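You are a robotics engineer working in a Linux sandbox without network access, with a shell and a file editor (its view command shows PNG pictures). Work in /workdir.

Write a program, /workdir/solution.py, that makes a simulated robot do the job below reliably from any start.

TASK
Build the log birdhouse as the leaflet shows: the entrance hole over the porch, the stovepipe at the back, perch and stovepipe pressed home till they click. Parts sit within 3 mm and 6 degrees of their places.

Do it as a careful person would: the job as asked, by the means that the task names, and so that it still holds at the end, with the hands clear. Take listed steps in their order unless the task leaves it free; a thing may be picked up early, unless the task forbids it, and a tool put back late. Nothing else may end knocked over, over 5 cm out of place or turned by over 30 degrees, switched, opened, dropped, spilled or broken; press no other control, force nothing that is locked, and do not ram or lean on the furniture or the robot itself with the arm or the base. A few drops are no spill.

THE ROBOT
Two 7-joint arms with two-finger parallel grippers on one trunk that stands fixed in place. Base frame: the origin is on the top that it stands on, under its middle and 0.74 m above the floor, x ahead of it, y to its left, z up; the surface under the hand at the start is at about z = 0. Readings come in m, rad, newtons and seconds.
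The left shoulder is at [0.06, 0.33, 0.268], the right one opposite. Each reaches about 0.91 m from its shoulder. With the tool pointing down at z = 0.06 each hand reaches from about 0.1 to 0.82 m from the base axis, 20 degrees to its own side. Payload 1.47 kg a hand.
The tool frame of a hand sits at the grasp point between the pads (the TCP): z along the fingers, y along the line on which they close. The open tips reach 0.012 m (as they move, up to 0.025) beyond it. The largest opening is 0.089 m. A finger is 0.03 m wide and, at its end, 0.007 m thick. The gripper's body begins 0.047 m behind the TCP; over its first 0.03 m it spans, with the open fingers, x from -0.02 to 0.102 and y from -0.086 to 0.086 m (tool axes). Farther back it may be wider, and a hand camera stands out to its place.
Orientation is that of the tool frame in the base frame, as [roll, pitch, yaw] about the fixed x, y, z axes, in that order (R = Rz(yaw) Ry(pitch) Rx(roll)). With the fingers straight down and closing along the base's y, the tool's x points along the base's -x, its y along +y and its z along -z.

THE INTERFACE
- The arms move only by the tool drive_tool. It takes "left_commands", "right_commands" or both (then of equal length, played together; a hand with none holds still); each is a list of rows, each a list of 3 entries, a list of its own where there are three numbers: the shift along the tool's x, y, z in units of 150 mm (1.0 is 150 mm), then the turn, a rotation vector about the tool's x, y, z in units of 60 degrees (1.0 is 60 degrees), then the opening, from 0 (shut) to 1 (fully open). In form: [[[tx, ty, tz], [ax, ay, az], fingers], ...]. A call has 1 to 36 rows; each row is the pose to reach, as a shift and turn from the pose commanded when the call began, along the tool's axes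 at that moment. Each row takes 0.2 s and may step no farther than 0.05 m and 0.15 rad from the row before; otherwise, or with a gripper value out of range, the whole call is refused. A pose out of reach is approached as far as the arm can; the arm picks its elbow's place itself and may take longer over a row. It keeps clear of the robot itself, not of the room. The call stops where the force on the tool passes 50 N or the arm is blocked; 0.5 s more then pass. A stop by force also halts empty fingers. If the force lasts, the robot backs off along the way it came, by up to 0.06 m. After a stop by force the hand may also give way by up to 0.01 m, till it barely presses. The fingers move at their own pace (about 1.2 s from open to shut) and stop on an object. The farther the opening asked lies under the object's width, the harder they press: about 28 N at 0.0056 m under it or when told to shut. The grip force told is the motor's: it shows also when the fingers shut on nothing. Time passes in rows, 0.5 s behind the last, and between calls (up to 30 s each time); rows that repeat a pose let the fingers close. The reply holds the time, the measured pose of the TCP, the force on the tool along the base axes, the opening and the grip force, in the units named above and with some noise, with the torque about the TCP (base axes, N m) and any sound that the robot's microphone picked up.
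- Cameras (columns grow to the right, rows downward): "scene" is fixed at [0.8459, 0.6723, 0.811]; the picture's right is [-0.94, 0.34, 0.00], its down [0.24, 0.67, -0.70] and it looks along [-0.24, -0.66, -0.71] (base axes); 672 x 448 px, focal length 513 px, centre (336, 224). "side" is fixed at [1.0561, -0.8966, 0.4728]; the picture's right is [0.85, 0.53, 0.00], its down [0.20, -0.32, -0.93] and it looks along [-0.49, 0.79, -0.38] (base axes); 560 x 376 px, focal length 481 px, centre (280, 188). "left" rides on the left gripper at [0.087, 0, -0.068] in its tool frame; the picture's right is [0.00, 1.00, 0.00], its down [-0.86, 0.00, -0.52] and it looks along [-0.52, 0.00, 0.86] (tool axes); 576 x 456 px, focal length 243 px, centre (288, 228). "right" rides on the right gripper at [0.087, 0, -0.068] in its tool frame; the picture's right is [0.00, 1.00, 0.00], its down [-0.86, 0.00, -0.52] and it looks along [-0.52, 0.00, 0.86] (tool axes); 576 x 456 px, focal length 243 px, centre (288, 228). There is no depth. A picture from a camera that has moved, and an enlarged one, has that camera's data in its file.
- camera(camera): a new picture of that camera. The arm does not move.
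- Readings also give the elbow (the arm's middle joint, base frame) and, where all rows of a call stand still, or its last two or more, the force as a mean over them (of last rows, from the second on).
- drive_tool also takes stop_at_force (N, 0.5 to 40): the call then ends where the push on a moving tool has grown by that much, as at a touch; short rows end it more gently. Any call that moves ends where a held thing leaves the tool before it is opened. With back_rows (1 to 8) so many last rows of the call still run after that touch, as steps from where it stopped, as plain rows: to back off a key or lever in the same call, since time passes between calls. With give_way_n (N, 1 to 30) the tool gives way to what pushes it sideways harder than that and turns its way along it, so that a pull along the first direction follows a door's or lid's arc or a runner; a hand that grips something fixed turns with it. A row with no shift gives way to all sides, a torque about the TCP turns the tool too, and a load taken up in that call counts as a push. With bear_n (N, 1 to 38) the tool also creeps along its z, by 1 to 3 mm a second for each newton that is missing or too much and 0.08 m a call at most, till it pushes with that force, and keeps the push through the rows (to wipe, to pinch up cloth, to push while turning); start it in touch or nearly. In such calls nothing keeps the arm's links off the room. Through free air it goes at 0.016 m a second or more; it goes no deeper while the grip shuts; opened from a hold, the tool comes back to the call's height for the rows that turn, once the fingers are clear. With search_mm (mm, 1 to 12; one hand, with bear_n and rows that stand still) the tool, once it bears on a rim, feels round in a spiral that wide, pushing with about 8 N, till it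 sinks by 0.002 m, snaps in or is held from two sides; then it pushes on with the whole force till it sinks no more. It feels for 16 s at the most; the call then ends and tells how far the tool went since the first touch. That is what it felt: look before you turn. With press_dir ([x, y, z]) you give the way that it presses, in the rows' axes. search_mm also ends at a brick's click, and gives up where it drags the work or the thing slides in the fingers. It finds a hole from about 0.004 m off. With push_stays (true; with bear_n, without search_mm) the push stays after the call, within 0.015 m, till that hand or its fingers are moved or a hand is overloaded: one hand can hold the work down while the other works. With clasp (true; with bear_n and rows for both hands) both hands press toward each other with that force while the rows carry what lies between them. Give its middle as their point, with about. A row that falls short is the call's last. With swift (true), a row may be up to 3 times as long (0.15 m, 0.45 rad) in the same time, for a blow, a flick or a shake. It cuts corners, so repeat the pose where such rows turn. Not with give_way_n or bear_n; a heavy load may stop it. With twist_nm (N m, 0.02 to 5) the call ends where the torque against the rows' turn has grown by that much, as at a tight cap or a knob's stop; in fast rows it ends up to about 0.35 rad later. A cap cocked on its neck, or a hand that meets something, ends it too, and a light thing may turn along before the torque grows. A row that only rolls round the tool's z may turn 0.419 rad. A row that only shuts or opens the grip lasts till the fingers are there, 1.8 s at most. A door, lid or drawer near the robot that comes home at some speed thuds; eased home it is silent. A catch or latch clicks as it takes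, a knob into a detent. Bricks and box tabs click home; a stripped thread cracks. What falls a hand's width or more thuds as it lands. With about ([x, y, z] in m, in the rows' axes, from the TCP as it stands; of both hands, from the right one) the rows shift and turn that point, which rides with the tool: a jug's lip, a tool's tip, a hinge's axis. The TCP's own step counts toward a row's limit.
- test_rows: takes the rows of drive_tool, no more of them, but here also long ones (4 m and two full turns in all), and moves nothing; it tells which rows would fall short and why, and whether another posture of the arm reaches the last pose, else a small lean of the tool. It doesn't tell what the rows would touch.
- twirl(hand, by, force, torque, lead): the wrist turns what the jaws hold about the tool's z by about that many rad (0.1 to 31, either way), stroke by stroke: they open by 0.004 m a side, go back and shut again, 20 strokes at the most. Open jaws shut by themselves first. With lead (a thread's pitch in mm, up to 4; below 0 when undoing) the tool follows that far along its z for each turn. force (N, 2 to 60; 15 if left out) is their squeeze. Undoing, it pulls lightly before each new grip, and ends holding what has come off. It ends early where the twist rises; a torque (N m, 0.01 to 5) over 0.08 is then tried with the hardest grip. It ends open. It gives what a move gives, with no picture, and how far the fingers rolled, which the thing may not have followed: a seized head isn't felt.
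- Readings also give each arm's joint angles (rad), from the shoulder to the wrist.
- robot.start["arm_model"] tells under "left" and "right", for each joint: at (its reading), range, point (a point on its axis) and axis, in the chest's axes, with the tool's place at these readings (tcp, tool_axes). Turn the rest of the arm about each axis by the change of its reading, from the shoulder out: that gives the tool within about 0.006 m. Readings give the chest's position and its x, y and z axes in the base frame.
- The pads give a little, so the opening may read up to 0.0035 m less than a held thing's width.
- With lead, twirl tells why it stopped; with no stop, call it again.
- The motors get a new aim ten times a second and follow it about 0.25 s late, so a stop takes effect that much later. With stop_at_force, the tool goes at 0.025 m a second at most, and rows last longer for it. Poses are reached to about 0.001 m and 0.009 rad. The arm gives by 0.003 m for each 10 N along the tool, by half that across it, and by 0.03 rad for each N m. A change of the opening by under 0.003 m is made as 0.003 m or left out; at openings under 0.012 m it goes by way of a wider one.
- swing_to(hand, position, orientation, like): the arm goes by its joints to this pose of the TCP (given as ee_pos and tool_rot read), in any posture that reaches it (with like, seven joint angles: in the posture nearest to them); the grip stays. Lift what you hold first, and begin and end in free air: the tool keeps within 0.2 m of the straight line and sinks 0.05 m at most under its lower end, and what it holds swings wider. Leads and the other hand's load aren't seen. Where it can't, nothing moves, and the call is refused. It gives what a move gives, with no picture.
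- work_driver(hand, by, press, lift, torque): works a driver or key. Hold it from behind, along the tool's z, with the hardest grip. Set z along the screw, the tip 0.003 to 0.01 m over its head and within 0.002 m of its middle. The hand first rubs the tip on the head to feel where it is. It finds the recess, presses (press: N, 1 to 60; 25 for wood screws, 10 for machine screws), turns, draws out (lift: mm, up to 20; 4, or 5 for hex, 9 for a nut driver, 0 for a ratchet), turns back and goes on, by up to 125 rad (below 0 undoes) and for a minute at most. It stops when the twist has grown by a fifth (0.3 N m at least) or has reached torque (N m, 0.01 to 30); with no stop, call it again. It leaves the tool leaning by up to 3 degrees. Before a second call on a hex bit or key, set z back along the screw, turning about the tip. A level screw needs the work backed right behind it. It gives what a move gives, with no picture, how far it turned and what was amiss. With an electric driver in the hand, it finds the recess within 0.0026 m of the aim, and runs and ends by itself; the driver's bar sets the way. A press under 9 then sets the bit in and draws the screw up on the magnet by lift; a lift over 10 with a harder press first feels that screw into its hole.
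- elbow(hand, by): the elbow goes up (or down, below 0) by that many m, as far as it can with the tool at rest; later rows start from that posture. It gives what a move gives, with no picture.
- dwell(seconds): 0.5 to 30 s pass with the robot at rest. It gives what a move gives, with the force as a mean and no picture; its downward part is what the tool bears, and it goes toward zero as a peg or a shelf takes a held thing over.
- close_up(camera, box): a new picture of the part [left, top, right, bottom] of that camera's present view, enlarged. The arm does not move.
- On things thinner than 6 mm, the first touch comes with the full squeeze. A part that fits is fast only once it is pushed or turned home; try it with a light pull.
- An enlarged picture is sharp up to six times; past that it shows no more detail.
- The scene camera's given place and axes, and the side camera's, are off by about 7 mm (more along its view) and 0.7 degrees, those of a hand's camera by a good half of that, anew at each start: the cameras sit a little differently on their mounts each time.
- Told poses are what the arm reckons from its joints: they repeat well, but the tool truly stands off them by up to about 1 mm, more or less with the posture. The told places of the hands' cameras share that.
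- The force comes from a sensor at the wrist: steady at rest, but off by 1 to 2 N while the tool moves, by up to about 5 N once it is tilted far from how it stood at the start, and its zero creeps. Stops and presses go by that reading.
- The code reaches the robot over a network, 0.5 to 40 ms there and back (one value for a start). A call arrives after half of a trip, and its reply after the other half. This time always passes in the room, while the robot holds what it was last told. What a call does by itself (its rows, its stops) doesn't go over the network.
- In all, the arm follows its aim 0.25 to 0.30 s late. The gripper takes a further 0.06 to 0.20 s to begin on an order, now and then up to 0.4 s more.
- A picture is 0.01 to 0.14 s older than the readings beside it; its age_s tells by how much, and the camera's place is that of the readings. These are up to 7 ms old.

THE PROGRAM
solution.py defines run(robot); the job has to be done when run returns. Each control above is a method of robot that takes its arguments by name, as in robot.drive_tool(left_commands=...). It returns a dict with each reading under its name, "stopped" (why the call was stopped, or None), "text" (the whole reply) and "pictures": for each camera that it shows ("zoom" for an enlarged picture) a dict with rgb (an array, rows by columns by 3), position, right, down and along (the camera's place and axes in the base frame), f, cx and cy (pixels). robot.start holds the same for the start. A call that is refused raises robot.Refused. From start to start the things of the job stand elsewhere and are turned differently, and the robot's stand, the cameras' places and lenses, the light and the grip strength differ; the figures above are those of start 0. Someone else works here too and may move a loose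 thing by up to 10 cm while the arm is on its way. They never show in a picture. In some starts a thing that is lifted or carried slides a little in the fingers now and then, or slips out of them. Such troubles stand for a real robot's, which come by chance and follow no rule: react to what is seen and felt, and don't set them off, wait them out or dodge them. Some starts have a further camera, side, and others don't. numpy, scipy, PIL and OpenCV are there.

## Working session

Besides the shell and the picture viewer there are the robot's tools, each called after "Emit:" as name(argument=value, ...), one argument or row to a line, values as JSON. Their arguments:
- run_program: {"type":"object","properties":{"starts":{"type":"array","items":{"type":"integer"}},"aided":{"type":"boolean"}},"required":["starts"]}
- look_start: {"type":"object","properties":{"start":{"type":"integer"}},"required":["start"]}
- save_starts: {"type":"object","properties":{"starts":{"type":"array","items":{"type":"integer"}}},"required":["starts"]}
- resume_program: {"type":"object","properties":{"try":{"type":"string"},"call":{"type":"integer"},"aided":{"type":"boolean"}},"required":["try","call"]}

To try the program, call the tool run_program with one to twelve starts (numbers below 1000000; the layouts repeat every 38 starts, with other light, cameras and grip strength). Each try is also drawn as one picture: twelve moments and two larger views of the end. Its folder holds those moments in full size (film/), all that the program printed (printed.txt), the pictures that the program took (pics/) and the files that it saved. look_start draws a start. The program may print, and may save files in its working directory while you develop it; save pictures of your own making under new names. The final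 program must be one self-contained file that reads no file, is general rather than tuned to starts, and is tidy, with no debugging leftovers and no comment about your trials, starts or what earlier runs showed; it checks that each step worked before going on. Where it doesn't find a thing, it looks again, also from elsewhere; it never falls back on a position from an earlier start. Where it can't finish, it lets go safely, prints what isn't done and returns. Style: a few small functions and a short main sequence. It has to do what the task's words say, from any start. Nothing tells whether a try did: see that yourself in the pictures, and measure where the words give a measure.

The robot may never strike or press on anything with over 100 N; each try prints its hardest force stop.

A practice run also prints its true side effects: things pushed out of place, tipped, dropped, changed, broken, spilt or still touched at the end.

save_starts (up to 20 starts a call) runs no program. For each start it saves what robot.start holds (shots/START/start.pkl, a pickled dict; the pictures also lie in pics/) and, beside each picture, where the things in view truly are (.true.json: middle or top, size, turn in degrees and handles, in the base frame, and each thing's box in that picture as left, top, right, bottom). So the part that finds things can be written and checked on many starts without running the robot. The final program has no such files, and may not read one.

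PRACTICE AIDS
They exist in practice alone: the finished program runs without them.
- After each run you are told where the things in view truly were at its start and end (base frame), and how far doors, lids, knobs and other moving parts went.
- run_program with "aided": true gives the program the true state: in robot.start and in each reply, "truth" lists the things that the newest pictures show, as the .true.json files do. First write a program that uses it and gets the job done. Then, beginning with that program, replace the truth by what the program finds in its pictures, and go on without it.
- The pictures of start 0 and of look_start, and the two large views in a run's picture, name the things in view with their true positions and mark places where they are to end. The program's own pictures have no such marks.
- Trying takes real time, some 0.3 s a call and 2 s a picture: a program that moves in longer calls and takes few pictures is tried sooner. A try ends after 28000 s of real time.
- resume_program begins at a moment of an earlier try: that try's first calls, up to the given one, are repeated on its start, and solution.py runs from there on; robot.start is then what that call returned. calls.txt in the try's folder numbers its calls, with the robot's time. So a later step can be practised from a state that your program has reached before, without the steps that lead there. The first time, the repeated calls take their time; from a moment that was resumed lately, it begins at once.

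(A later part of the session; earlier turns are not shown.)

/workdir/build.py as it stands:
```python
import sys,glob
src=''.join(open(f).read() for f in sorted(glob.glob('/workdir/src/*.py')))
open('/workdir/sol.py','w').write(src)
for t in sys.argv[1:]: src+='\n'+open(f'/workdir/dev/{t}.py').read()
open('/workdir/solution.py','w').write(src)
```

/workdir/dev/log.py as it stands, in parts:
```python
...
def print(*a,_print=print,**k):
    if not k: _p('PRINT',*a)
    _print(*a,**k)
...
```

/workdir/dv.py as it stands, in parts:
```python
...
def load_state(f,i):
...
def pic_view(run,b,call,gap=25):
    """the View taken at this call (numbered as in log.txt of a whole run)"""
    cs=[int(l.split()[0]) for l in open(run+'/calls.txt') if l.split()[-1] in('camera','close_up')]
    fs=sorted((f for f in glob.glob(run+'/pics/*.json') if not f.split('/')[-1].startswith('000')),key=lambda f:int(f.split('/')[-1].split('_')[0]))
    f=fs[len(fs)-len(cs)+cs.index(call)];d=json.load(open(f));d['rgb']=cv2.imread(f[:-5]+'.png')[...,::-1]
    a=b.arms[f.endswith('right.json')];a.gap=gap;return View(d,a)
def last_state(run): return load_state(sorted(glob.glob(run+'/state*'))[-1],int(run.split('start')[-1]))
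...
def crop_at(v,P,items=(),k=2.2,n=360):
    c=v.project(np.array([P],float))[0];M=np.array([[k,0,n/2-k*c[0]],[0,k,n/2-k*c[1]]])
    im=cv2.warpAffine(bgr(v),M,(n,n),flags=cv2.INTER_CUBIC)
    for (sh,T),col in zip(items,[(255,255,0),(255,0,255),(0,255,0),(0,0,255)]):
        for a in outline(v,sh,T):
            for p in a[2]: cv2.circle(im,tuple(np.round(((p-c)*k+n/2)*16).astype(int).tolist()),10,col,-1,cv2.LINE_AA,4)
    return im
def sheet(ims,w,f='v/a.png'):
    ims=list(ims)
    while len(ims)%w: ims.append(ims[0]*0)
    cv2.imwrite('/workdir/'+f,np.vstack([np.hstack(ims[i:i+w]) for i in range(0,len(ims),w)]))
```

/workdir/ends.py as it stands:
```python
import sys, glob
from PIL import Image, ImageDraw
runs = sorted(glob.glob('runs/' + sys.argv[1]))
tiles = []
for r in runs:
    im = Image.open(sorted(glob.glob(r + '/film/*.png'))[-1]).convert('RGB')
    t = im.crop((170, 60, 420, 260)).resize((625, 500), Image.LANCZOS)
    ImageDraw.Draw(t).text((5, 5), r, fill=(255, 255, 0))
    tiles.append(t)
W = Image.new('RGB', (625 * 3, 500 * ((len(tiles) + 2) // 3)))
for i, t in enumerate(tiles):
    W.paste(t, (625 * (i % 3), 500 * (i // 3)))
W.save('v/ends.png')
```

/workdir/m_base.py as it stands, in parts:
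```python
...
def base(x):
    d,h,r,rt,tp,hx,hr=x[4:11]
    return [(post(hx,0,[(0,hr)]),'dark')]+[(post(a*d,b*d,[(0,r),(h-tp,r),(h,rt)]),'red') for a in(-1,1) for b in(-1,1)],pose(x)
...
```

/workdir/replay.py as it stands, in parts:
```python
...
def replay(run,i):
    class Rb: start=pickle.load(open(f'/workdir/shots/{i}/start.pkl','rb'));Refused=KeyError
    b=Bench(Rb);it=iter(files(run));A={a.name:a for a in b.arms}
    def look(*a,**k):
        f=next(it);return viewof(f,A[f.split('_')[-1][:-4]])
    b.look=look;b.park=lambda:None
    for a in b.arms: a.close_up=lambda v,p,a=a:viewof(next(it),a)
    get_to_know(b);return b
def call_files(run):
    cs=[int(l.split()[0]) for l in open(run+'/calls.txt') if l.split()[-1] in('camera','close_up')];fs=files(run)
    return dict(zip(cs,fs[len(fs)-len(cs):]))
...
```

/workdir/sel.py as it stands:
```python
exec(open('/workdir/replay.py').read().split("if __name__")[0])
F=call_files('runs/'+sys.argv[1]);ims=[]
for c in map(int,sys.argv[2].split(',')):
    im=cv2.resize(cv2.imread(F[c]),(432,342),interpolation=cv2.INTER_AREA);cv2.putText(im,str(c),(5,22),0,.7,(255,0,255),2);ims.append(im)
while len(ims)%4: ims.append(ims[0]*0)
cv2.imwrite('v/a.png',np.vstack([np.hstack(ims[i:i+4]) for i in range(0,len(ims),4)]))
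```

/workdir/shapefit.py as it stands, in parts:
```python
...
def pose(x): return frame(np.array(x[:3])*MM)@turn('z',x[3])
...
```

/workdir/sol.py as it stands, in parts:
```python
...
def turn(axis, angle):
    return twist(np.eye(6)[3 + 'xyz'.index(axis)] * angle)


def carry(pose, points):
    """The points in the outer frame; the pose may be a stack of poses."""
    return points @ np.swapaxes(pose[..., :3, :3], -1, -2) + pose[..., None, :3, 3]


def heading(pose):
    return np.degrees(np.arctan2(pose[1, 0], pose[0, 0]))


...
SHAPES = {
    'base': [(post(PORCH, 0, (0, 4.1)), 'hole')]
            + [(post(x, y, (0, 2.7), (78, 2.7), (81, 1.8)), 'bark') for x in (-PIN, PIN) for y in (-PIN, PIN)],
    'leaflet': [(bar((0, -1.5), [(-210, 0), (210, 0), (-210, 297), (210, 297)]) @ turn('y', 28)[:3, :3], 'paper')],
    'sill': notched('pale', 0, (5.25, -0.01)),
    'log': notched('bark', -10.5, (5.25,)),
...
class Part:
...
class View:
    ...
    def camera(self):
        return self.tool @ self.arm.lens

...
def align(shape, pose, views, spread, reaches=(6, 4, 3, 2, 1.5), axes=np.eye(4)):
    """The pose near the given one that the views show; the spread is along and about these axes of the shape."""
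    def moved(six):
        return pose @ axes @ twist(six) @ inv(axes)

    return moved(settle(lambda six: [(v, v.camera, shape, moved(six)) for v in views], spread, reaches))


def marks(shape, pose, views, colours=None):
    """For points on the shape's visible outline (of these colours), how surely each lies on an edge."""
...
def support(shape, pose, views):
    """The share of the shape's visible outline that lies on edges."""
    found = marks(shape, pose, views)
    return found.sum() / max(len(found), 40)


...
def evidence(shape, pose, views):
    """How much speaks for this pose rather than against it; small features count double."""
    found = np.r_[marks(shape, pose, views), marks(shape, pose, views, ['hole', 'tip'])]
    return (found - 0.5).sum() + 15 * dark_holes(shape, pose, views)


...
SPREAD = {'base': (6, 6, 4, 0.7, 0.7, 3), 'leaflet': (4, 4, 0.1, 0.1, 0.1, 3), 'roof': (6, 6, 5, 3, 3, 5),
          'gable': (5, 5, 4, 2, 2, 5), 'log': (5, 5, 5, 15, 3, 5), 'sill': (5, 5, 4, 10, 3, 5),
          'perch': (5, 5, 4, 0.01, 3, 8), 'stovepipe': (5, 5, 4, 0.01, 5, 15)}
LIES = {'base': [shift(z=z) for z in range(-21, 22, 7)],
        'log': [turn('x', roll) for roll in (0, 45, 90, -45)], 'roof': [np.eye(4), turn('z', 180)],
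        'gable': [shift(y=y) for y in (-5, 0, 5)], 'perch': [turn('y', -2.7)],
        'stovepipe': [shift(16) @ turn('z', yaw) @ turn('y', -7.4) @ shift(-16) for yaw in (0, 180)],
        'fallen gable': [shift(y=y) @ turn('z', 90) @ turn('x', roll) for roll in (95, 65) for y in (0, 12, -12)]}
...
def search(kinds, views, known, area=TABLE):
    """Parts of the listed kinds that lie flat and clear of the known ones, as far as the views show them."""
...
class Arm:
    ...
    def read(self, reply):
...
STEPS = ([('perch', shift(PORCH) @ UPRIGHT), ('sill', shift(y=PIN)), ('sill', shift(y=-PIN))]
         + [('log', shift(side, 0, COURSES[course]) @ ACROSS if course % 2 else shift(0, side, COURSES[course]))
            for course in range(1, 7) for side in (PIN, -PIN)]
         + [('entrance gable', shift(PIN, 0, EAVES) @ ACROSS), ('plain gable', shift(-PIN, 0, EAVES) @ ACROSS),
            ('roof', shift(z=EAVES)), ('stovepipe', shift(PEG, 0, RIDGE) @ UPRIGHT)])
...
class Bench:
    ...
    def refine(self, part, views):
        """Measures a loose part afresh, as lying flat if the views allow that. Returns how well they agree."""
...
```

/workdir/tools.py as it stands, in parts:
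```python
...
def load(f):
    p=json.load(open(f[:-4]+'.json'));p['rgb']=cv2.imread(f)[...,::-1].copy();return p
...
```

View /workdir/v/a.png

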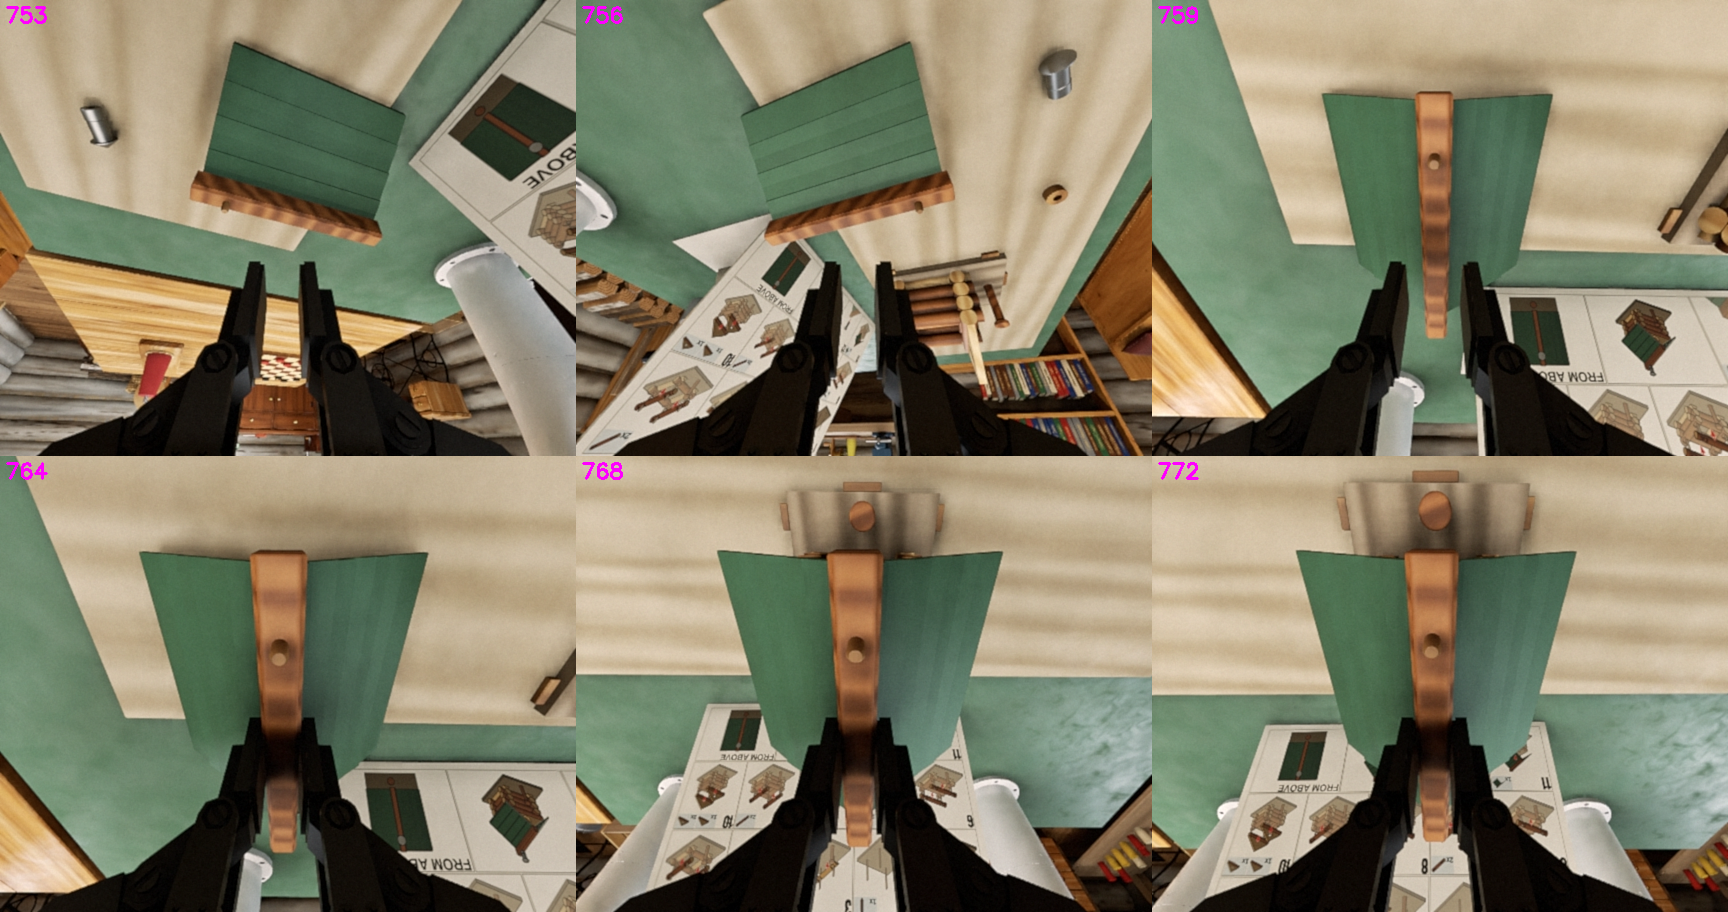

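```bash
cd /workdir && python3 replay.py runs/067_start127 127 | tail -22 | head -8; cp /tmp/replay.pkl /tmp/r127.pkl; python3 - <<'E'
exec(open('/workdir/replay.py').read().split("if __name__")[0])
b=load_state('/tmp/r127.pkl',127)
V=[pic_view('runs/067_start127',b,c,22) for c in (753,756)]
r=next(p for p in b.parts if p.kind=='roof');print(r.pose[:3,3],heading(r.pose))
b.parts=[r]
print(b.refine(r,V),r.pose[:3,3],heading(r.pose))
ims=[]
for lie in LIES['roof']:
    T=align(r.shape,r.pose@lie,V,SPREAD['roof'])
    print(heading(T),evidence(r.shape,T,V),(marks(r.shape,T,V,['tip'])-.5).sum(),len(marks(r.shape,T,V,['tip'])),len(marks(r.shape,T,V)),T[:3,3])
    ims+=[crop_at(v,carry(T,np.array([[0,0,80]]))[0],[(r.shape,T)],3.2,760) for v in V]
sheet(ims,2)
E
```

```text
t 116 hwm 384 rss 299 []
log [ 668.07 -419.38   19.54] 91
log [ 560.87 -419.26   19.58] 91
log [ 453.32 -421.34   19.65] 91
log [ 614.65 -419.57   19.55] 91
log [ 507.13 -420.11   19.62] 91
log [ 399.75 -459.41   19.65] 82
log [ 669.42 -250.6    19.48] 91
[434.06 252.37   8.44] -178.6578540710285
0.9216645982239272 [426.19 252.41   8.74] -178.85842188989648
-178.82491008040463 218.57941010594368 12.0 24 452 [426.12 252.22   7.91]
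1.1662762796594188 186.99632957577705 -3.719694994390011 24 452 [426.13 252.24   7.93]
```

View /workdir/v/a.png

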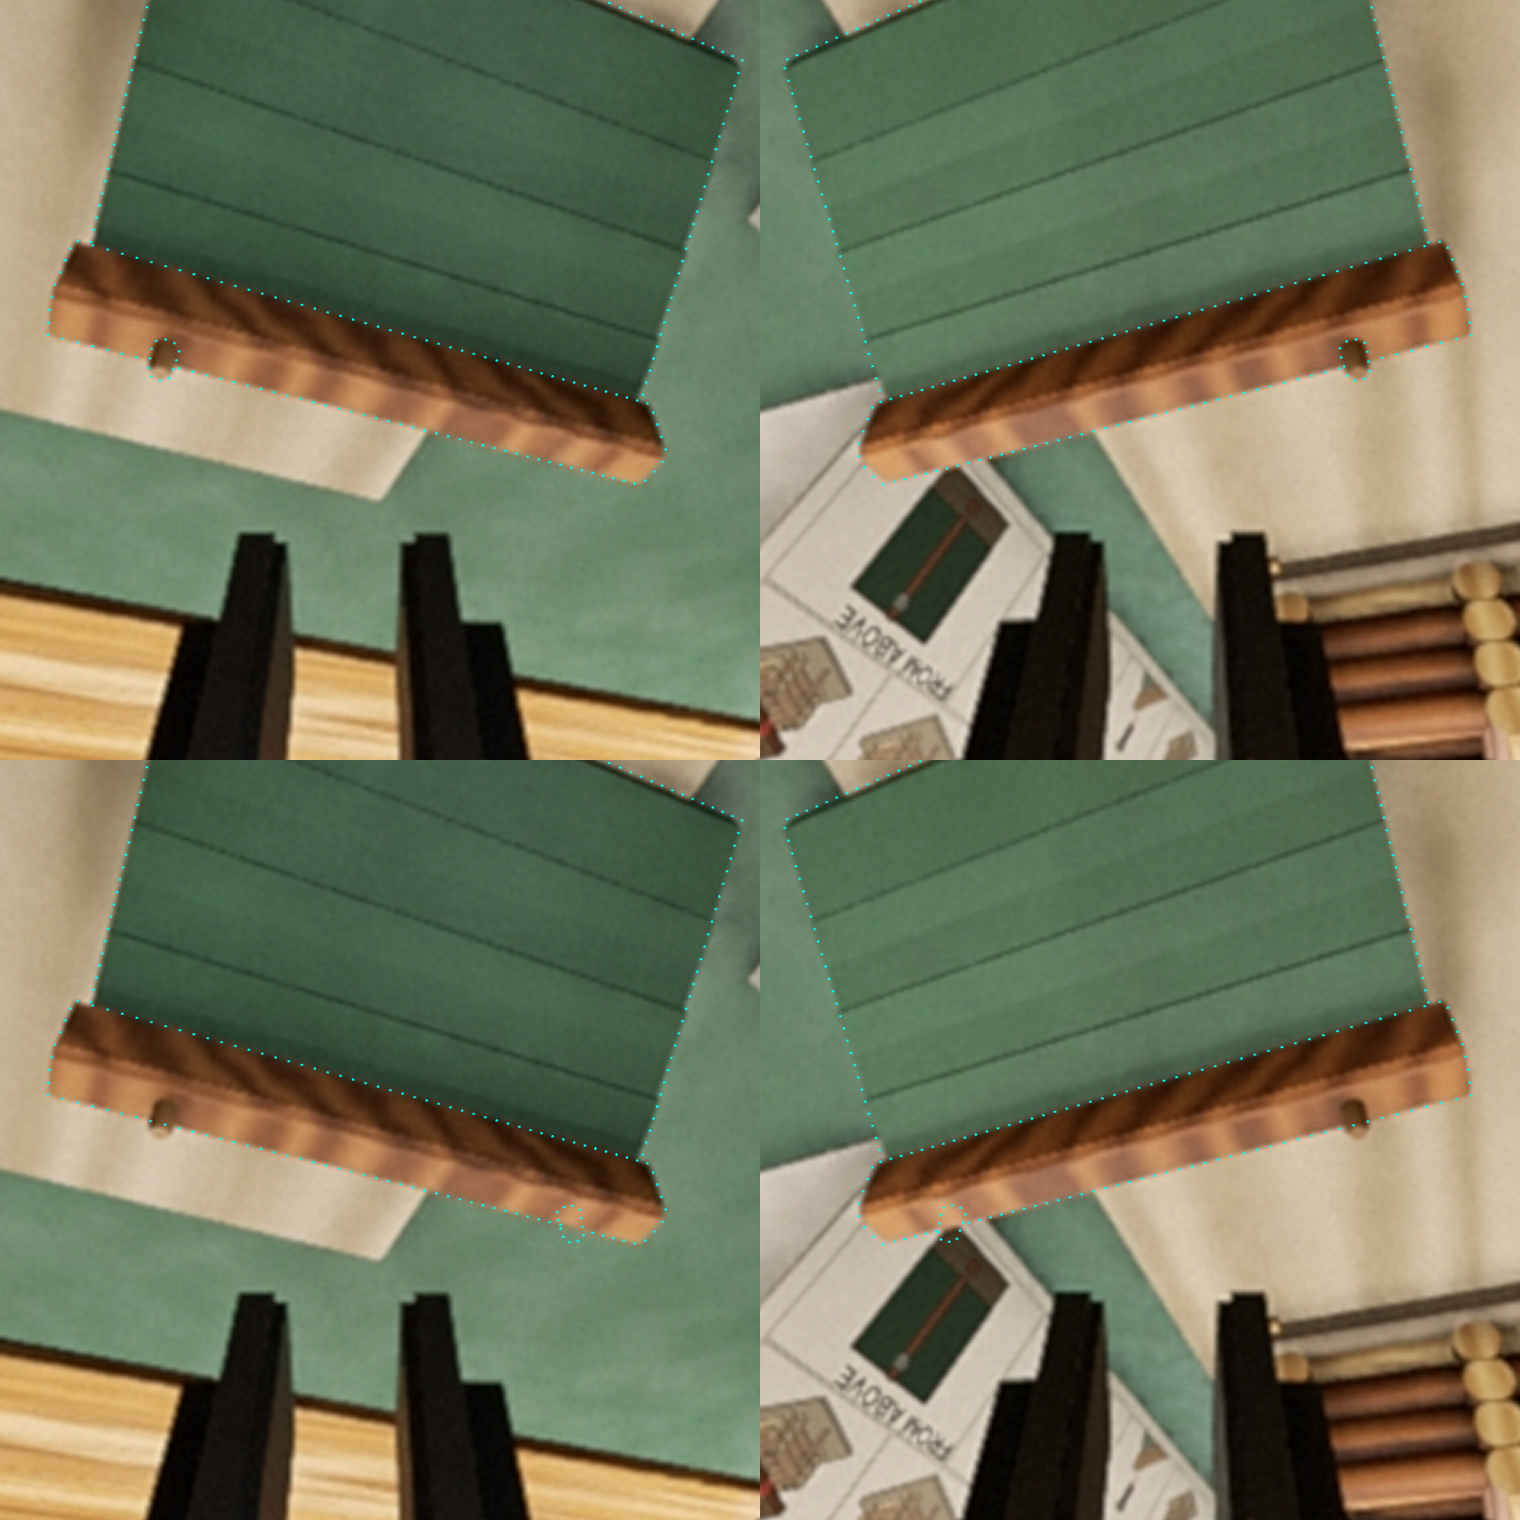

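```bash
cd /workdir && python3 - <<'E'
exec(open('/workdir/replay.py').read().split("if __name__")[0])
F=call_files('runs/067_start128');T={int(l.split()[0]):l.split() for l in open('runs/067_start128/calls.txt')}
for c,f in F.items():
    if 440<float(T[c][1])<760:
        d=json.load(open(f));print(c,T[c][1],f.split('_')[-1][0],(np.array(d['position'])*1000).round().astype(int).tolist(),end=' | ')
E
cat > dev/x12.py <<'E'
_fit=fit
def fit(look,guess,views):
    r=_fit(look,guess,views)
    if look=='roof' and not _S.get('quiet') and 'bench' in _S:
        for lie in LIES['roof']:
            T=align(SHAPES['roof'],guess@lie,views,SPREAD['roof']);m=marks(SHAPES['roof'],T,views,['tip'])
            _p(' rooffit',T[:3,3],'head %.1f ev %.1f tip %.1f/%d all %d'%(heading(T),evidence(SHAPES['roof'],T,views),m.sum(),len(m),len(marks(SHAPES['roof'],T,views))),len(views))
    return r
E
python3 build.py log x12
```

```text
Traceback (most recent call last):
  File "<stdin>", line 5, in <module>
UnicodeDecodeError: 'utf-8' codec can't decode byte 0x89 in position 0: invalid start byte
```

Emit:
run_program(
  starts=[127,128],
)

```text
start 127: the program ran to its end; ended at 1087 s after 699 calls; force stops 0; side effects: none; picture: runs/069_start127/film.png
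truly, at the start (base frame, m): split sill log middle [0.686, -0.05, 0.014], turned 90.0 degrees; split sill log middle [0.634, -0.05, 0.014], turned 90.0 degrees; notched log middle [0.67, -0.25, 0.02], turned 90.0 degrees; notched log middle [0.67, -0.42, 0.02], turned 90.0 degrees; notched log middle [0.616, -0.25, 0.02], turned 90.0 degrees; notched log middle [0.616, -0.42, 0.02], turned 90.0 degrees; notched log middle [0.562, -0.25, 0.02], turned 90.0 degrees; notched log middle [0.562, -0.42, 0.02], turned 90.0 degrees; notched log middle [0.508, -0.25, 0.02], turned 90.0 degrees; notched log middle [0.508, -0.42, 0.02], turned 90.0 degrees; notched log middle [0.454, -0.25, 0.02], turned 90.0 degrees; notched log middle [0.454, -0.42, 0.02], turned 90.0 degrees; notched log middle [0.375, -0.255, 0.02], turned -83.0 degrees; notched log middle [0.4, -0.458, 0.02], turned 81.0 degrees; entrance gable middle [0.465, 0.085, 0.049], turned -180.0 degrees; plain gable middle [0.465, 0.145, 0.049], turned -180.0 degrees
truly, at the end (base frame, m): split sill log middle [0.465, -0.002, 0.026], turned -1.0 degrees; split sill log middle [0.465, -0.098, 0.026], turned 179.0 degrees; notched log middle [0.464, -0.098, 0.043], turned 180.0 degrees; notched log middle [0.513, -0.05, 0.075], turned -91.0 degrees; notched log middle [0.465, -0.002, 0.043], turned 180.0 degrees; notched log middle [0.465, -0.098, 0.065], turned 179.0 degrees; notched log middle [0.513, -0.05, 0.032], turned -91.0 degrees; notched log middle [0.466, -0.002, 0.065], turned 179.0 degrees; notched log middle [0.465, -0.002, 0.086], turned -1.0 degrees; notched log middle [0.513, -0.051, 0.054], turned -91.0 degrees; notched log middle [0.465, -0.097, 0.086], turned -1.0 degrees; notched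 log middle [0.417, -0.05, 0.054], turned -91.0 degrees; notched log middle [0.417, -0.05, 0.032], turned -91.0 degrees; notched log middle [0.417, -0.05, 0.075], turned -91.0 degrees; entrance gable middle [0.514, -0.05, 0.126], turned 90.0 degrees; plain gable middle [0.417, -0.05, 0.126], turned 90.0 degrees
log: the log is not where it was
stovepipe: the left arm was stopped (stopped (left hand): the held thing left the tool; the commanded pose is now the measured one)
stovepipe: the fingers cannot get at the stovepipe
stovepipe: the fingers cannot get at the stovepipe
stovepipe: the fingers cannot get at the stovepipe
stovepipe: the fingers cannot get at the stovepipe
stovepipe: the fingers cannot get at the stovepipe
stovepipe: the fingers cannot get at the stovepipe
stovepipe: the fingers cannot get at the stovepipe
stovepipe: the fingers cannot get at the stovepipe
Stopped: the stovepipe could not be put in. Not put in: stovepipe.
END real 1535 leant 0

start 128: the program ran to its end; ended at 1072 s after 685 calls; force stops 0; side effects: none; picture: runs/069_start128/film.png
truly, at the start (base frame, m): split sill log middle [0.686, -0.05, 0.014], turned 90.0 degrees; split sill log middle [0.624, -0.07, 0.014], turned 93.0 degrees; notched log middle [0.67, -0.25, 0.02], turned 90.0 degrees; notched log middle [0.672, -0.467, 0.02], turned -85.0 degrees; notched log middle [0.616, -0.25, 0.02], turned 90.0 degrees; notched log middle [0.616, -0.42, 0.02], turned 90.0 degrees; notched log middle [0.562, -0.25, 0.02], turned 90.0 degrees; notched log middle [0.562, -0.42, 0.02], turned 90.0 degrees; notched log middle [0.508, -0.25, 0.02], turned 90.0 degrees; notched log middle [0.508, -0.42, 0.02], turned 90.0 degrees; notched log middle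 [0.454, -0.25, 0.02], turned 90.0 degrees; notched log middle [0.454, -0.42, 0.02], turned 90.0 degrees; notched log middle [0.337, -0.281, 0.011], turned -86.0 degrees; notched log middle [0.4, -0.42, 0.02], turned 90.0 degrees; entrance gable middle [0.586, 0.144, 0.049], turned 102.0 degrees; plain gable middle [0.465, 0.145, 0.049], turned -180.0 degrees
truly, at the end (base frame, m): split sill log middle [0.464, -0.099, 0.026], turned -180.0 degrees; split sill log middle [0.464, -0.003, 0.026], turned -180.0 degrees; notched log middle [0.513, -0.049, 0.054], turned 90.0 degrees; notched log middle [0.465, -0.099, 0.086], turned 0.0 degrees; notched log middle [0.465, -0.099, 0.043], turned -180.0 degrees; notched log middle [0.464, -0.002, 0.086], turned -179.0 degrees; notched log middle [0.464, -0.002, 0.043], turned 0.0 degrees; notched log middle [0.513, -0.05, 0.075], turned -90.0 degrees; notched log middle [0.513, -0.05, 0.032], turned -90.0 degrees; notched log middle [0.465, -0.098, 0.065], turned -180.0 degrees; notched log middle [0.417, -0.05, 0.032], turned 90.0 degrees; notched log middle [0.464, -0.002, 0.065], turned -180.0 degrees; notched log middle [0.417, -0.05, 0.054], turned -90.0 degrees; notched log middle [0.417, -0.05, 0.075], turned -90.0 degrees; entrance gable middle [0.513, -0.05, 0.126], turned 90.0 degrees; plain gable middle [0.417, -0.051, 0.126], turned 90.0 degrees
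sill: the left arm was stopped (stopped in row 4 (left hand): the held thing left the tool; the commanded pose is now the measured one)
END real 1635 leant 0
```

```bash
cd /workdir; grep -n "STEP roof" runs/069_start127/log.txt; sed -n '/STEP roof/,$p' runs/069_start127/log.txt | cut -c1-210 | head -70; grep rooffit runs/069_start128/log.txt; python3 ends.py '069*'
```

```text
297: 558  823s STEP roof
 558  823s STEP roof
 565  831s  refine roof sup 0.98 [ 6.1 -0.2 -0.5  0.  -0.1 -0. ] z 7.9 roll 0
 565  831s  rooffit [427.6 252.3   7.9] head -178.7 ev 231.1 tip 24.0/24 all 454 2
 565  831s  rooffit [427.6 252.3   7.9] head 1.3 ev 191.1 tip 6.7/24 all 453 2
 565  831s FETCH roof left w16 cost 0.4 at [427.6 252.3   7.9] to [464.6 -50.7  97.3] tilt 0/0 G [-0.  -0.  99.9] open 26 real 1225
 568  834s  refine roof sup 0.93 [-0.  -0.3 -0.1 -0.1 -0.2 -0. ] z 7.8 roll -0
 569  837s  feel (6,) short 0.0 [-0.1  0.4 -0.1] F [-0.2 -0.4  0.7]
 570  838s  feel (4, 1) short 0.0 [0.3 0.6 0.1] F [ 0.  -0.5  0.5]
 573  841s  inhand None gap 16.0 sup 0.90 slip [ 0.2 -0.2  0.3 -0.1 -0.1 -0.2] vs goal [ -38.2  304.   -77.7   -0.6    0.1 -178.4]
 573  841s  fetched None gap 16.0 q3 -0.27
 577  847s   bed [0. 0.] 0 0.00
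 577  847s  inhand None gap 16.0 sup 0.93 slip [ 0.2 -0.  -0.   0.  -0.1 -0. ] vs goal [ 0.4  0.1 77.5 -0.1 -0.1  0.1]
 579  849s   bed [0. 0.] 0 0.00
 579  849s  inhand None gap 16.0 sup 0.93 slip [-0. -0. -0. -0.  0. -0.] vs goal [-0.4 -0.2 20.3  0.   0.   0.1]
 581  852s  feel (8,) short 0.0 [ 0.1 -0.5 -0.1] F [ 0.  -0.5 -0.5]
 582  854s  feel (4, 1) short 3.1 [1.  0.3 2.9] F [-0.4  0.4  1.2]
 585  856s  seat [ 1.4  0.1 -1.  -0.  -0.5  0. ] sup 0.93
 585  856s STEP stovepipe
 585  856s FETCH stovepipe left w16 cost 7.7 at [612.6 263.1  15.3] to [410.3 -50.4 188.9] tilt 29/55 G [18.  -4.  22.6] open 26 real 1284
 589  867s  refine stovepipe sup 0.80 [ 1.1 -0.4 -0.  -0.   0.  -0.5] z 15.4 roll 0
 591  868s  refine stovepipe sup 0.88 [-0.2  0.2 -0.1  0.  -0.  -0.2] z 15.3 roll 0
 592  870s  feel (6,) short 0.0 [-0.5  0.3  0.2] F [-0.3  0.1  1.2]
 593  872s  feel (4, 1) short 0.0 [0.  0.  0.3] F [-0.3 -0.2  1.4]
 596  874s  inhand None gap 15.2 sup 0.65 slip [-1.8  0.3 -1.5 -0.  -0.9 -0.2] vs goal [-164.6  143.   343.9 -118.3   25.8 -102. ]
 596  874s  fetched None gap 15.2 q3 -0.61
 598  878s    !! heard thud
 598  878s    stop: ft hand): the held thing left the tool; the commanded pose is no
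 598  878s PRINT stovepipe: the left arm was stopped (stopped (left hand): the held thing left the tool; the commanded pose is now the measured one)
 598  878s LOSE stovepipe [547.   73.2 207.2]
 612  895s FOUND; missing [] [('st', 548, 66, 36, 0)]
 612  895s PUSH stovepipe [547.6  66.4  36.1] head -107 roll 0 1 None
 612  895s  pushed stovepipe [547.6  66.4  36.1] head -107 roll 0 1 False
 612  895s LOSE stovepipe [547.6  66.4  36.1]
 612  895s PRINT stovepipe: the fingers cannot get at the stovepipe
 624  921s FOUND; missing [] [('st', 548, 67, 36, 0)]
 624  921s PUSH stovepipe [547.6  66.6  36. ] head -106 roll 0 1 None
 624  921s  pushed stovepipe [547.6  66.6  36. ] head -106 roll 0 1 False
 624  921s LOSE stovepipe [547.6  66.6  36. ]
 624  921s PRINT stovepipe: the fingers cannot get at the stovepipe
 636  946s FOUND; missing [] [('st', 547, 66, 36, 1)]
 636  946s PUSH stovepipe [547.4  66.5  36.1] head -106 roll 1 1 None
 636  946s  pushed stovepipe [547.4  66.5  36.1] head -106 roll 1 1 False
 636  946s LOSE stovepipe [547.4  66.5  36.1]
 636  946s PRINT stovepipe: the fingers cannot get at the stovepipe
 648  971s FOUND; missing [] [('st', 548, 67, 36, 0)]
 648  971s PUSH stovepipe [547.6  66.5  36. ] head -106 roll -0 1 None
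 648  971s  pushed stovepipe [547.6  66.5  36. ] head -106 roll -0 1 False
 648  971s LOSE stovepipe [547.6  66.5  36. ]
 648  971s PRINT stovepipe: the fingers cannot get at the stovepipe
 660  996s FOUND; missing [] [('st', 548, 67, 36, 1)]
 660  996s PUSH stovepipe [547.5  66.6  36. ] head -106 roll 1 1 None
 660  996s  pushed stovepipe [547.5  66.6  36. ] head -106 roll 1 1 False
 660  996s LOSE stovepipe [547.5  66.6  36. ]
 660  996s PRINT stovepipe: the fingers cannot get at the stovepipe
 672 1021s FOUND; missing [] [('st', 547, 67, 36, 1)]
 672 1021s PUSH stovepipe [547.4  66.6  36. ] head -106 roll 1 1 None
 672 1021s  pushed stovepipe [547.4  66.6  36. ] head -106 roll 1 1 False
 672 1021s LOSE stovepipe [547.4  66.6  36. ]
 672 1021s PRINT stovepipe: the fingers cannot get at the stovepipe
 684 1046s FOUND; missing [] [('st', 547, 66, 36, 1)]
 684 1046s PUSH stovepipe [547.4  66.4  36. ] head -106 roll 1 1 None
 684 1046s  pushed stovepipe [547.4  66.4  36. ] head -106 roll 1 1 False
 684 1046s LOSE stovepipe [547.4  66.4  36. ]
 684 1046s PRINT stovepipe: the fingers cannot get at the stovepipe
 696 1071s FOUND; missing [] [('st', 547, 67, 36, 1)]
 696 1071s PUSH stovepipe [547.5  66.5  36. ] head -106 roll 1 1 None
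 696 1071s  pushed stovepipe [547.5  66.5  36. ] head -106 roll 1 1 False
 696 1071s LOSE stovepipe [547.5  66.5  36. ]
 696 1071s PRINT stovepipe: the fingers cannot get at the stovepipe
 696 1071s PRINT Stopped: the stovepipe could not be put in. Not put in: stovepipe.
 631  989s  rooffit [405.8 261.7   8.1] head -171.5 ev 216.3 tip 24.0/24 all 440 2
 631  989s  rooffit [405.8 261.7   8.1] head 8.5 ev 174.7 tip 5.2/24 all 438 2
```

View /workdir/v/ends.png

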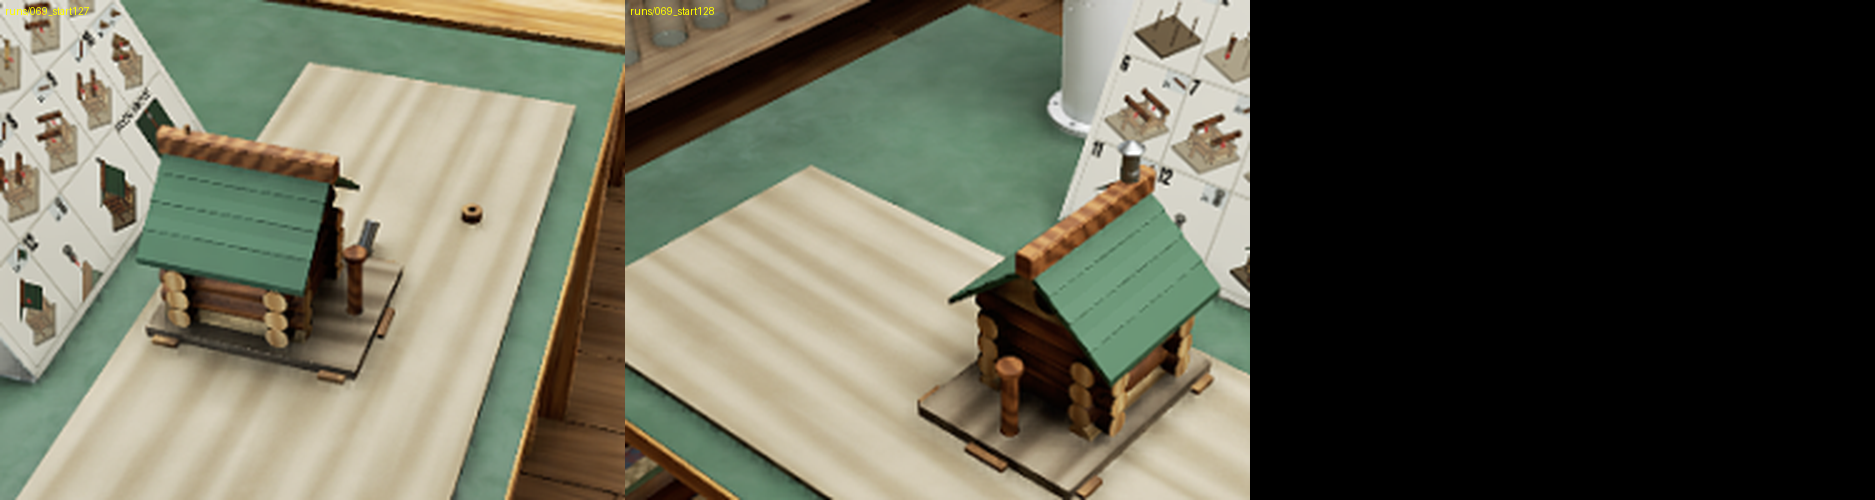

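```bash
cd /workdir && python3 - <<'E'
exec(open('/workdir/replay.py').read().split("if __name__")[0])
b=load_state('/tmp/r127.pkl',127)
print(b.base.pose[:3,3],heading(b.base.pose),b.fixed[1].pose[:3,3],heading(b.fixed[1].pose))
V=[pic_view('runs/067_start127',b,c,22) for c in (753,756)]
print([v.camera[:3,3] for v in V],[v.arm.name for v in V])
s=last_state('runs/069_start127');print([pic_view('runs/069_start127',s,c,22).camera[:3,3] for c in (562,565)])
r=next(p for p in b.parts if p.kind=='roof');st=next(p for p in b.parts if p.kind=='stovepipe');print(st.pose[:3,3])
b.parts=[r,st]
for n,T in STEPS[:-2]:
    p=Part(n.split()[-1],b.base.pose@T);p.placed=True;b.parts.append(p)
P0=r.pose
for fl in (0,180):
  r.pose=P0@turn('z',fl)
  print(b.refine(r,V),r.pose[:3,3],heading(r.pose))
  for lie in LIES['roof']:
    T=align(r.shape,r.pose@lie,V,SPREAD['roof'])
    print(heading(T),evidence(r.shape,T,V),(marks(r.shape,T,V,['tip'])-.5).sum(),len(marks(r.shape,T,V,['tip'])),len(marks(r.shape,T,V)),T[:3,3])
  r.pose=fit('roof',r.pose,V);print('fit',heading(r.pose))
  v=pic_view('runs/067_start127',b,759,26);print('confirm',b.refine(r,[v]),heading(r.pose),r.pose[:3,3])
F=call_files('runs/067_start128');T={int(l.split()[0]):l.split() for l in open('runs/067_start128/calls.txt')}
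for c,f in F.items():
    if 400<float(T[c][1])<760:
        d=json.load(open(f[:-4]+'.json'));print(c,T[c][1],f.split('_')[-1][0],(np.array(d['position'])*1000).round().astype(int).tolist(),end=' | ')
E
```

```text
[464.69 -50.61  20.01] -0.21421883263379374 [305.7   -0.36   0.  ] 0.6257043316351405
[array([482.24, 120.72, 235.77]), array([482.8 , 384.59, 235.47])] ['left', 'left']
[array([482.42, 120.35, 235.97]), array([481.75, 384.91, 235.96])]
[612.63 263.15  15.35]
0.9216645982239272 [426.19 252.41   8.74] -178.85842188989648
-178.82491008040463 218.57941010594368 12.0 24 452 [426.12 252.22   7.91]
1.1662762796594188 186.99632957577705 -3.719694994390011 24 452 [426.13 252.24   7.93]
fit -178.82491008040463
confirm 0.9271201027896457 -178.74805375537764 [426.38 252.28   7.68]
0.8991685269425094 [426.19 252.43   8.78] 1.1410831684937028
1.1663202830551156 188.05408976972103 -3.6855480894446373 24 452 [426.13 252.24   7.92]
-178.8241967074926 218.6256658732891 12.0 24 452 [426.12 252.22   7.91]
fit -178.8241967074926
confirm 0.9238703020464498 -178.74890321225965 [426.38 252.28   7.68]
238 402.2 r [563, -163, 204] | 240 403.8 r [562, -164, 147] | 245 410.9 r [562, -164, 116] | 249 416.7 r [552, -2, 210] | 251 418.3 r [552, -1, 204] | 259 430.9 r [552, -3, 168] | 263 435.2 r [615, -338, 206] | 265 436.9 r [615, -338, 146] | 270 443.9 r [617, -338, 117] | 274 448.3 r [552, -99, 208] | 276 449.9 r [550, -95, 204] | 284 462.3 r [551, -96, 169] | 288 468.3 r [651, -165, 203] | 290 469.9 r [652, -163, 146] | 295 476.8 r [657, -165, 120] | 301 484.8 r [784, -304, 268] | 304 488.2 r [723, -136, 268] | 307 491.8 r [554, -198, 269] | 310 497.6 r [723, -366, 268] | 316 532.0 l [440, 374, 309] | 319 534.8 l [640, 372, 309] | 322 537.1 l [640, 163, 309] | 325 539.9 l [439, 163,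 309] | 330 550.9 r [441, -165, 309] | 333 554.4 r [640, -165, 308] | 336 556.8 r [640, -375, 309] | 339 560.4 r [441, -374, 310] | 344 576.5 l [466, 400, 309] | 347 579.5 l [667, 400, 309] | 350 582.1 l [668, 190, 308] | 353 584.7 l [467, 190, 308] | 358 591.0 r [467, -191, 309] | 361 594.4 r [667, -192, 309] | 364 598.5 r [668, -402, 308] | 367 601.4 r [468, -402, 309] | 372 616.0 l [418, 413, 309] | 375 619.2 l [617, 413, 309] | 378 621.9 l [640, 271, 300] | 381 624.9 l [497, 247, 300] | 386 633.5 r [498, -248, 299] | 389 636.5 r [721, -192, 300] | 392 638.9 r [721, -402, 300] | 395 644.0 r [418, -415, 309] | 398 659.3 r [325, -133, 174] | 400 661.3 r [326, -132, 80] | 405 668.1 r [328, -152, 57] | 409 672.8 r [512, 80, 166] | 411 674.3 r [512, 80, 153] | 419 686.5 r [511, 100, 122] | 424 694.4 r [400, -528, 192] | 426 696.0 r [401, -527, 122] | 431 702.8 r [400, -516, 95] | 436 710.7 r [415, 45, 204] | 438 712.2 r [415, 43, 187] | 446 724.1 r [413, 53, 160] | 451 731.6 r [455, -507, 214] | 453 733.2 r [454, -507, 146] | 458 739.8 r [454, -509, 118] | 463 747.1 r [552, -5, 220] | 465 748.6 r [553, -4, 207] | 
```

```bash
cd /workdir && python3 - <<'E'
exec(open('/workdir/replay.py').read().split("if __name__")[0])
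b=load_state('/tmp/r127.pkl',127)
V=[pic_view('runs/067_start127',b,c,22) for c in (753,756)]
r=next(p for p in b.parts if p.kind=='roof')
for lie in LIES['roof']:
    T=align(r.shape,r.pose@lie,V,SPREAD['roof'])
    print(heading(T),evidence(r.shape,T,V),support(r.shape,T,V),T[:3,3])
E
python3 sel.py 067_start128 288,290,295,301,304,307,310,333
```

```text
-178.77108466614337 55.48663154244423 0.6306310736586433 [429.96 252.29   7.95]
1.2336312415119268 104.60812689363956 0.7398690881806586 [427.13 252.42   7.96]
```

View /workdir/v/a.png

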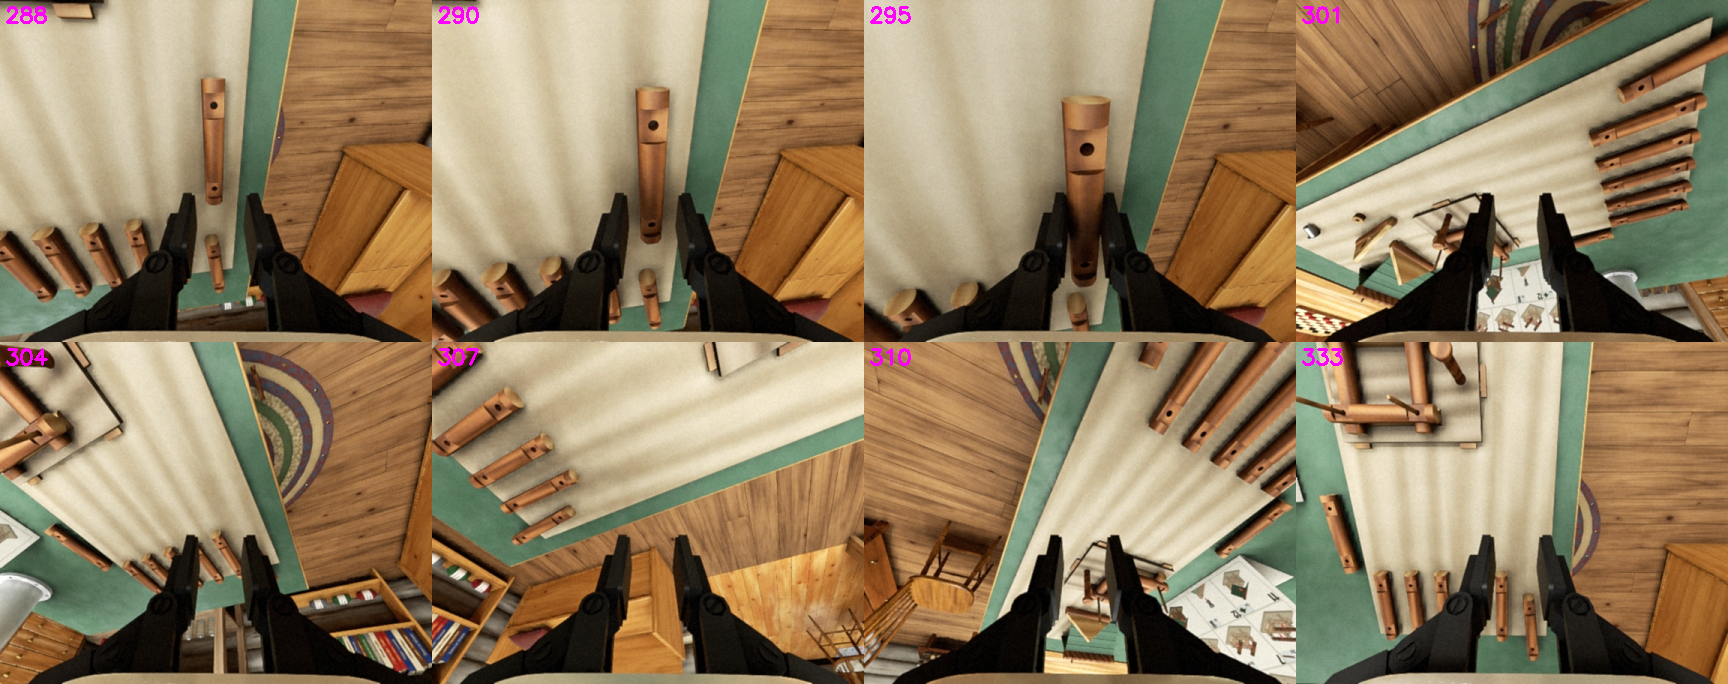

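```bash
cd /workdir && python3 - <<'E'
import glob,re,collections
C=collections.Counter();n=0
for f in sorted(glob.glob('runs/*/printed.txt')):
    k=int(f.split('/')[1][:3])
    if k<30: continue
    t=open(f).read();calls=sum(1 for _ in open(f.replace('printed','calls')))
    if calls<500: continue
    n+=1
    d=re.findall(r'^(\w[\w ]*): .*(?:left the tool|slipped out|not in the fingers)',t,re.M)
    for x in d: C[x]+=1
    s=re.search(r'Stopped: ([^.]*)',t)
    if s or any(x in('stovepipe','roof','perch') or 'gable' in x for x in d): print(f.split('/')[1],d,s and s.group(1))
print(n,C)
E
```

```text
034_start16 ['perch'] None
034_start9 [] the stovepipe could not be put in
035_start1 ['entrance gable'] None
035_start7 [] the entrance gable could not be put in
043_start41 ['sill', 'entrance gable'] None
043_start42 ['entrance gable'] None
043_start45 ['perch'] None
043_start46 ['sill', 'sill'] the sill could not be put inTraceback (most recent call last):
  File "<stdin>", line 6, in <module>
FileNotFoundError: [Errno 2] No such file or directory: 'runs/044_start43/calls.txt'
```

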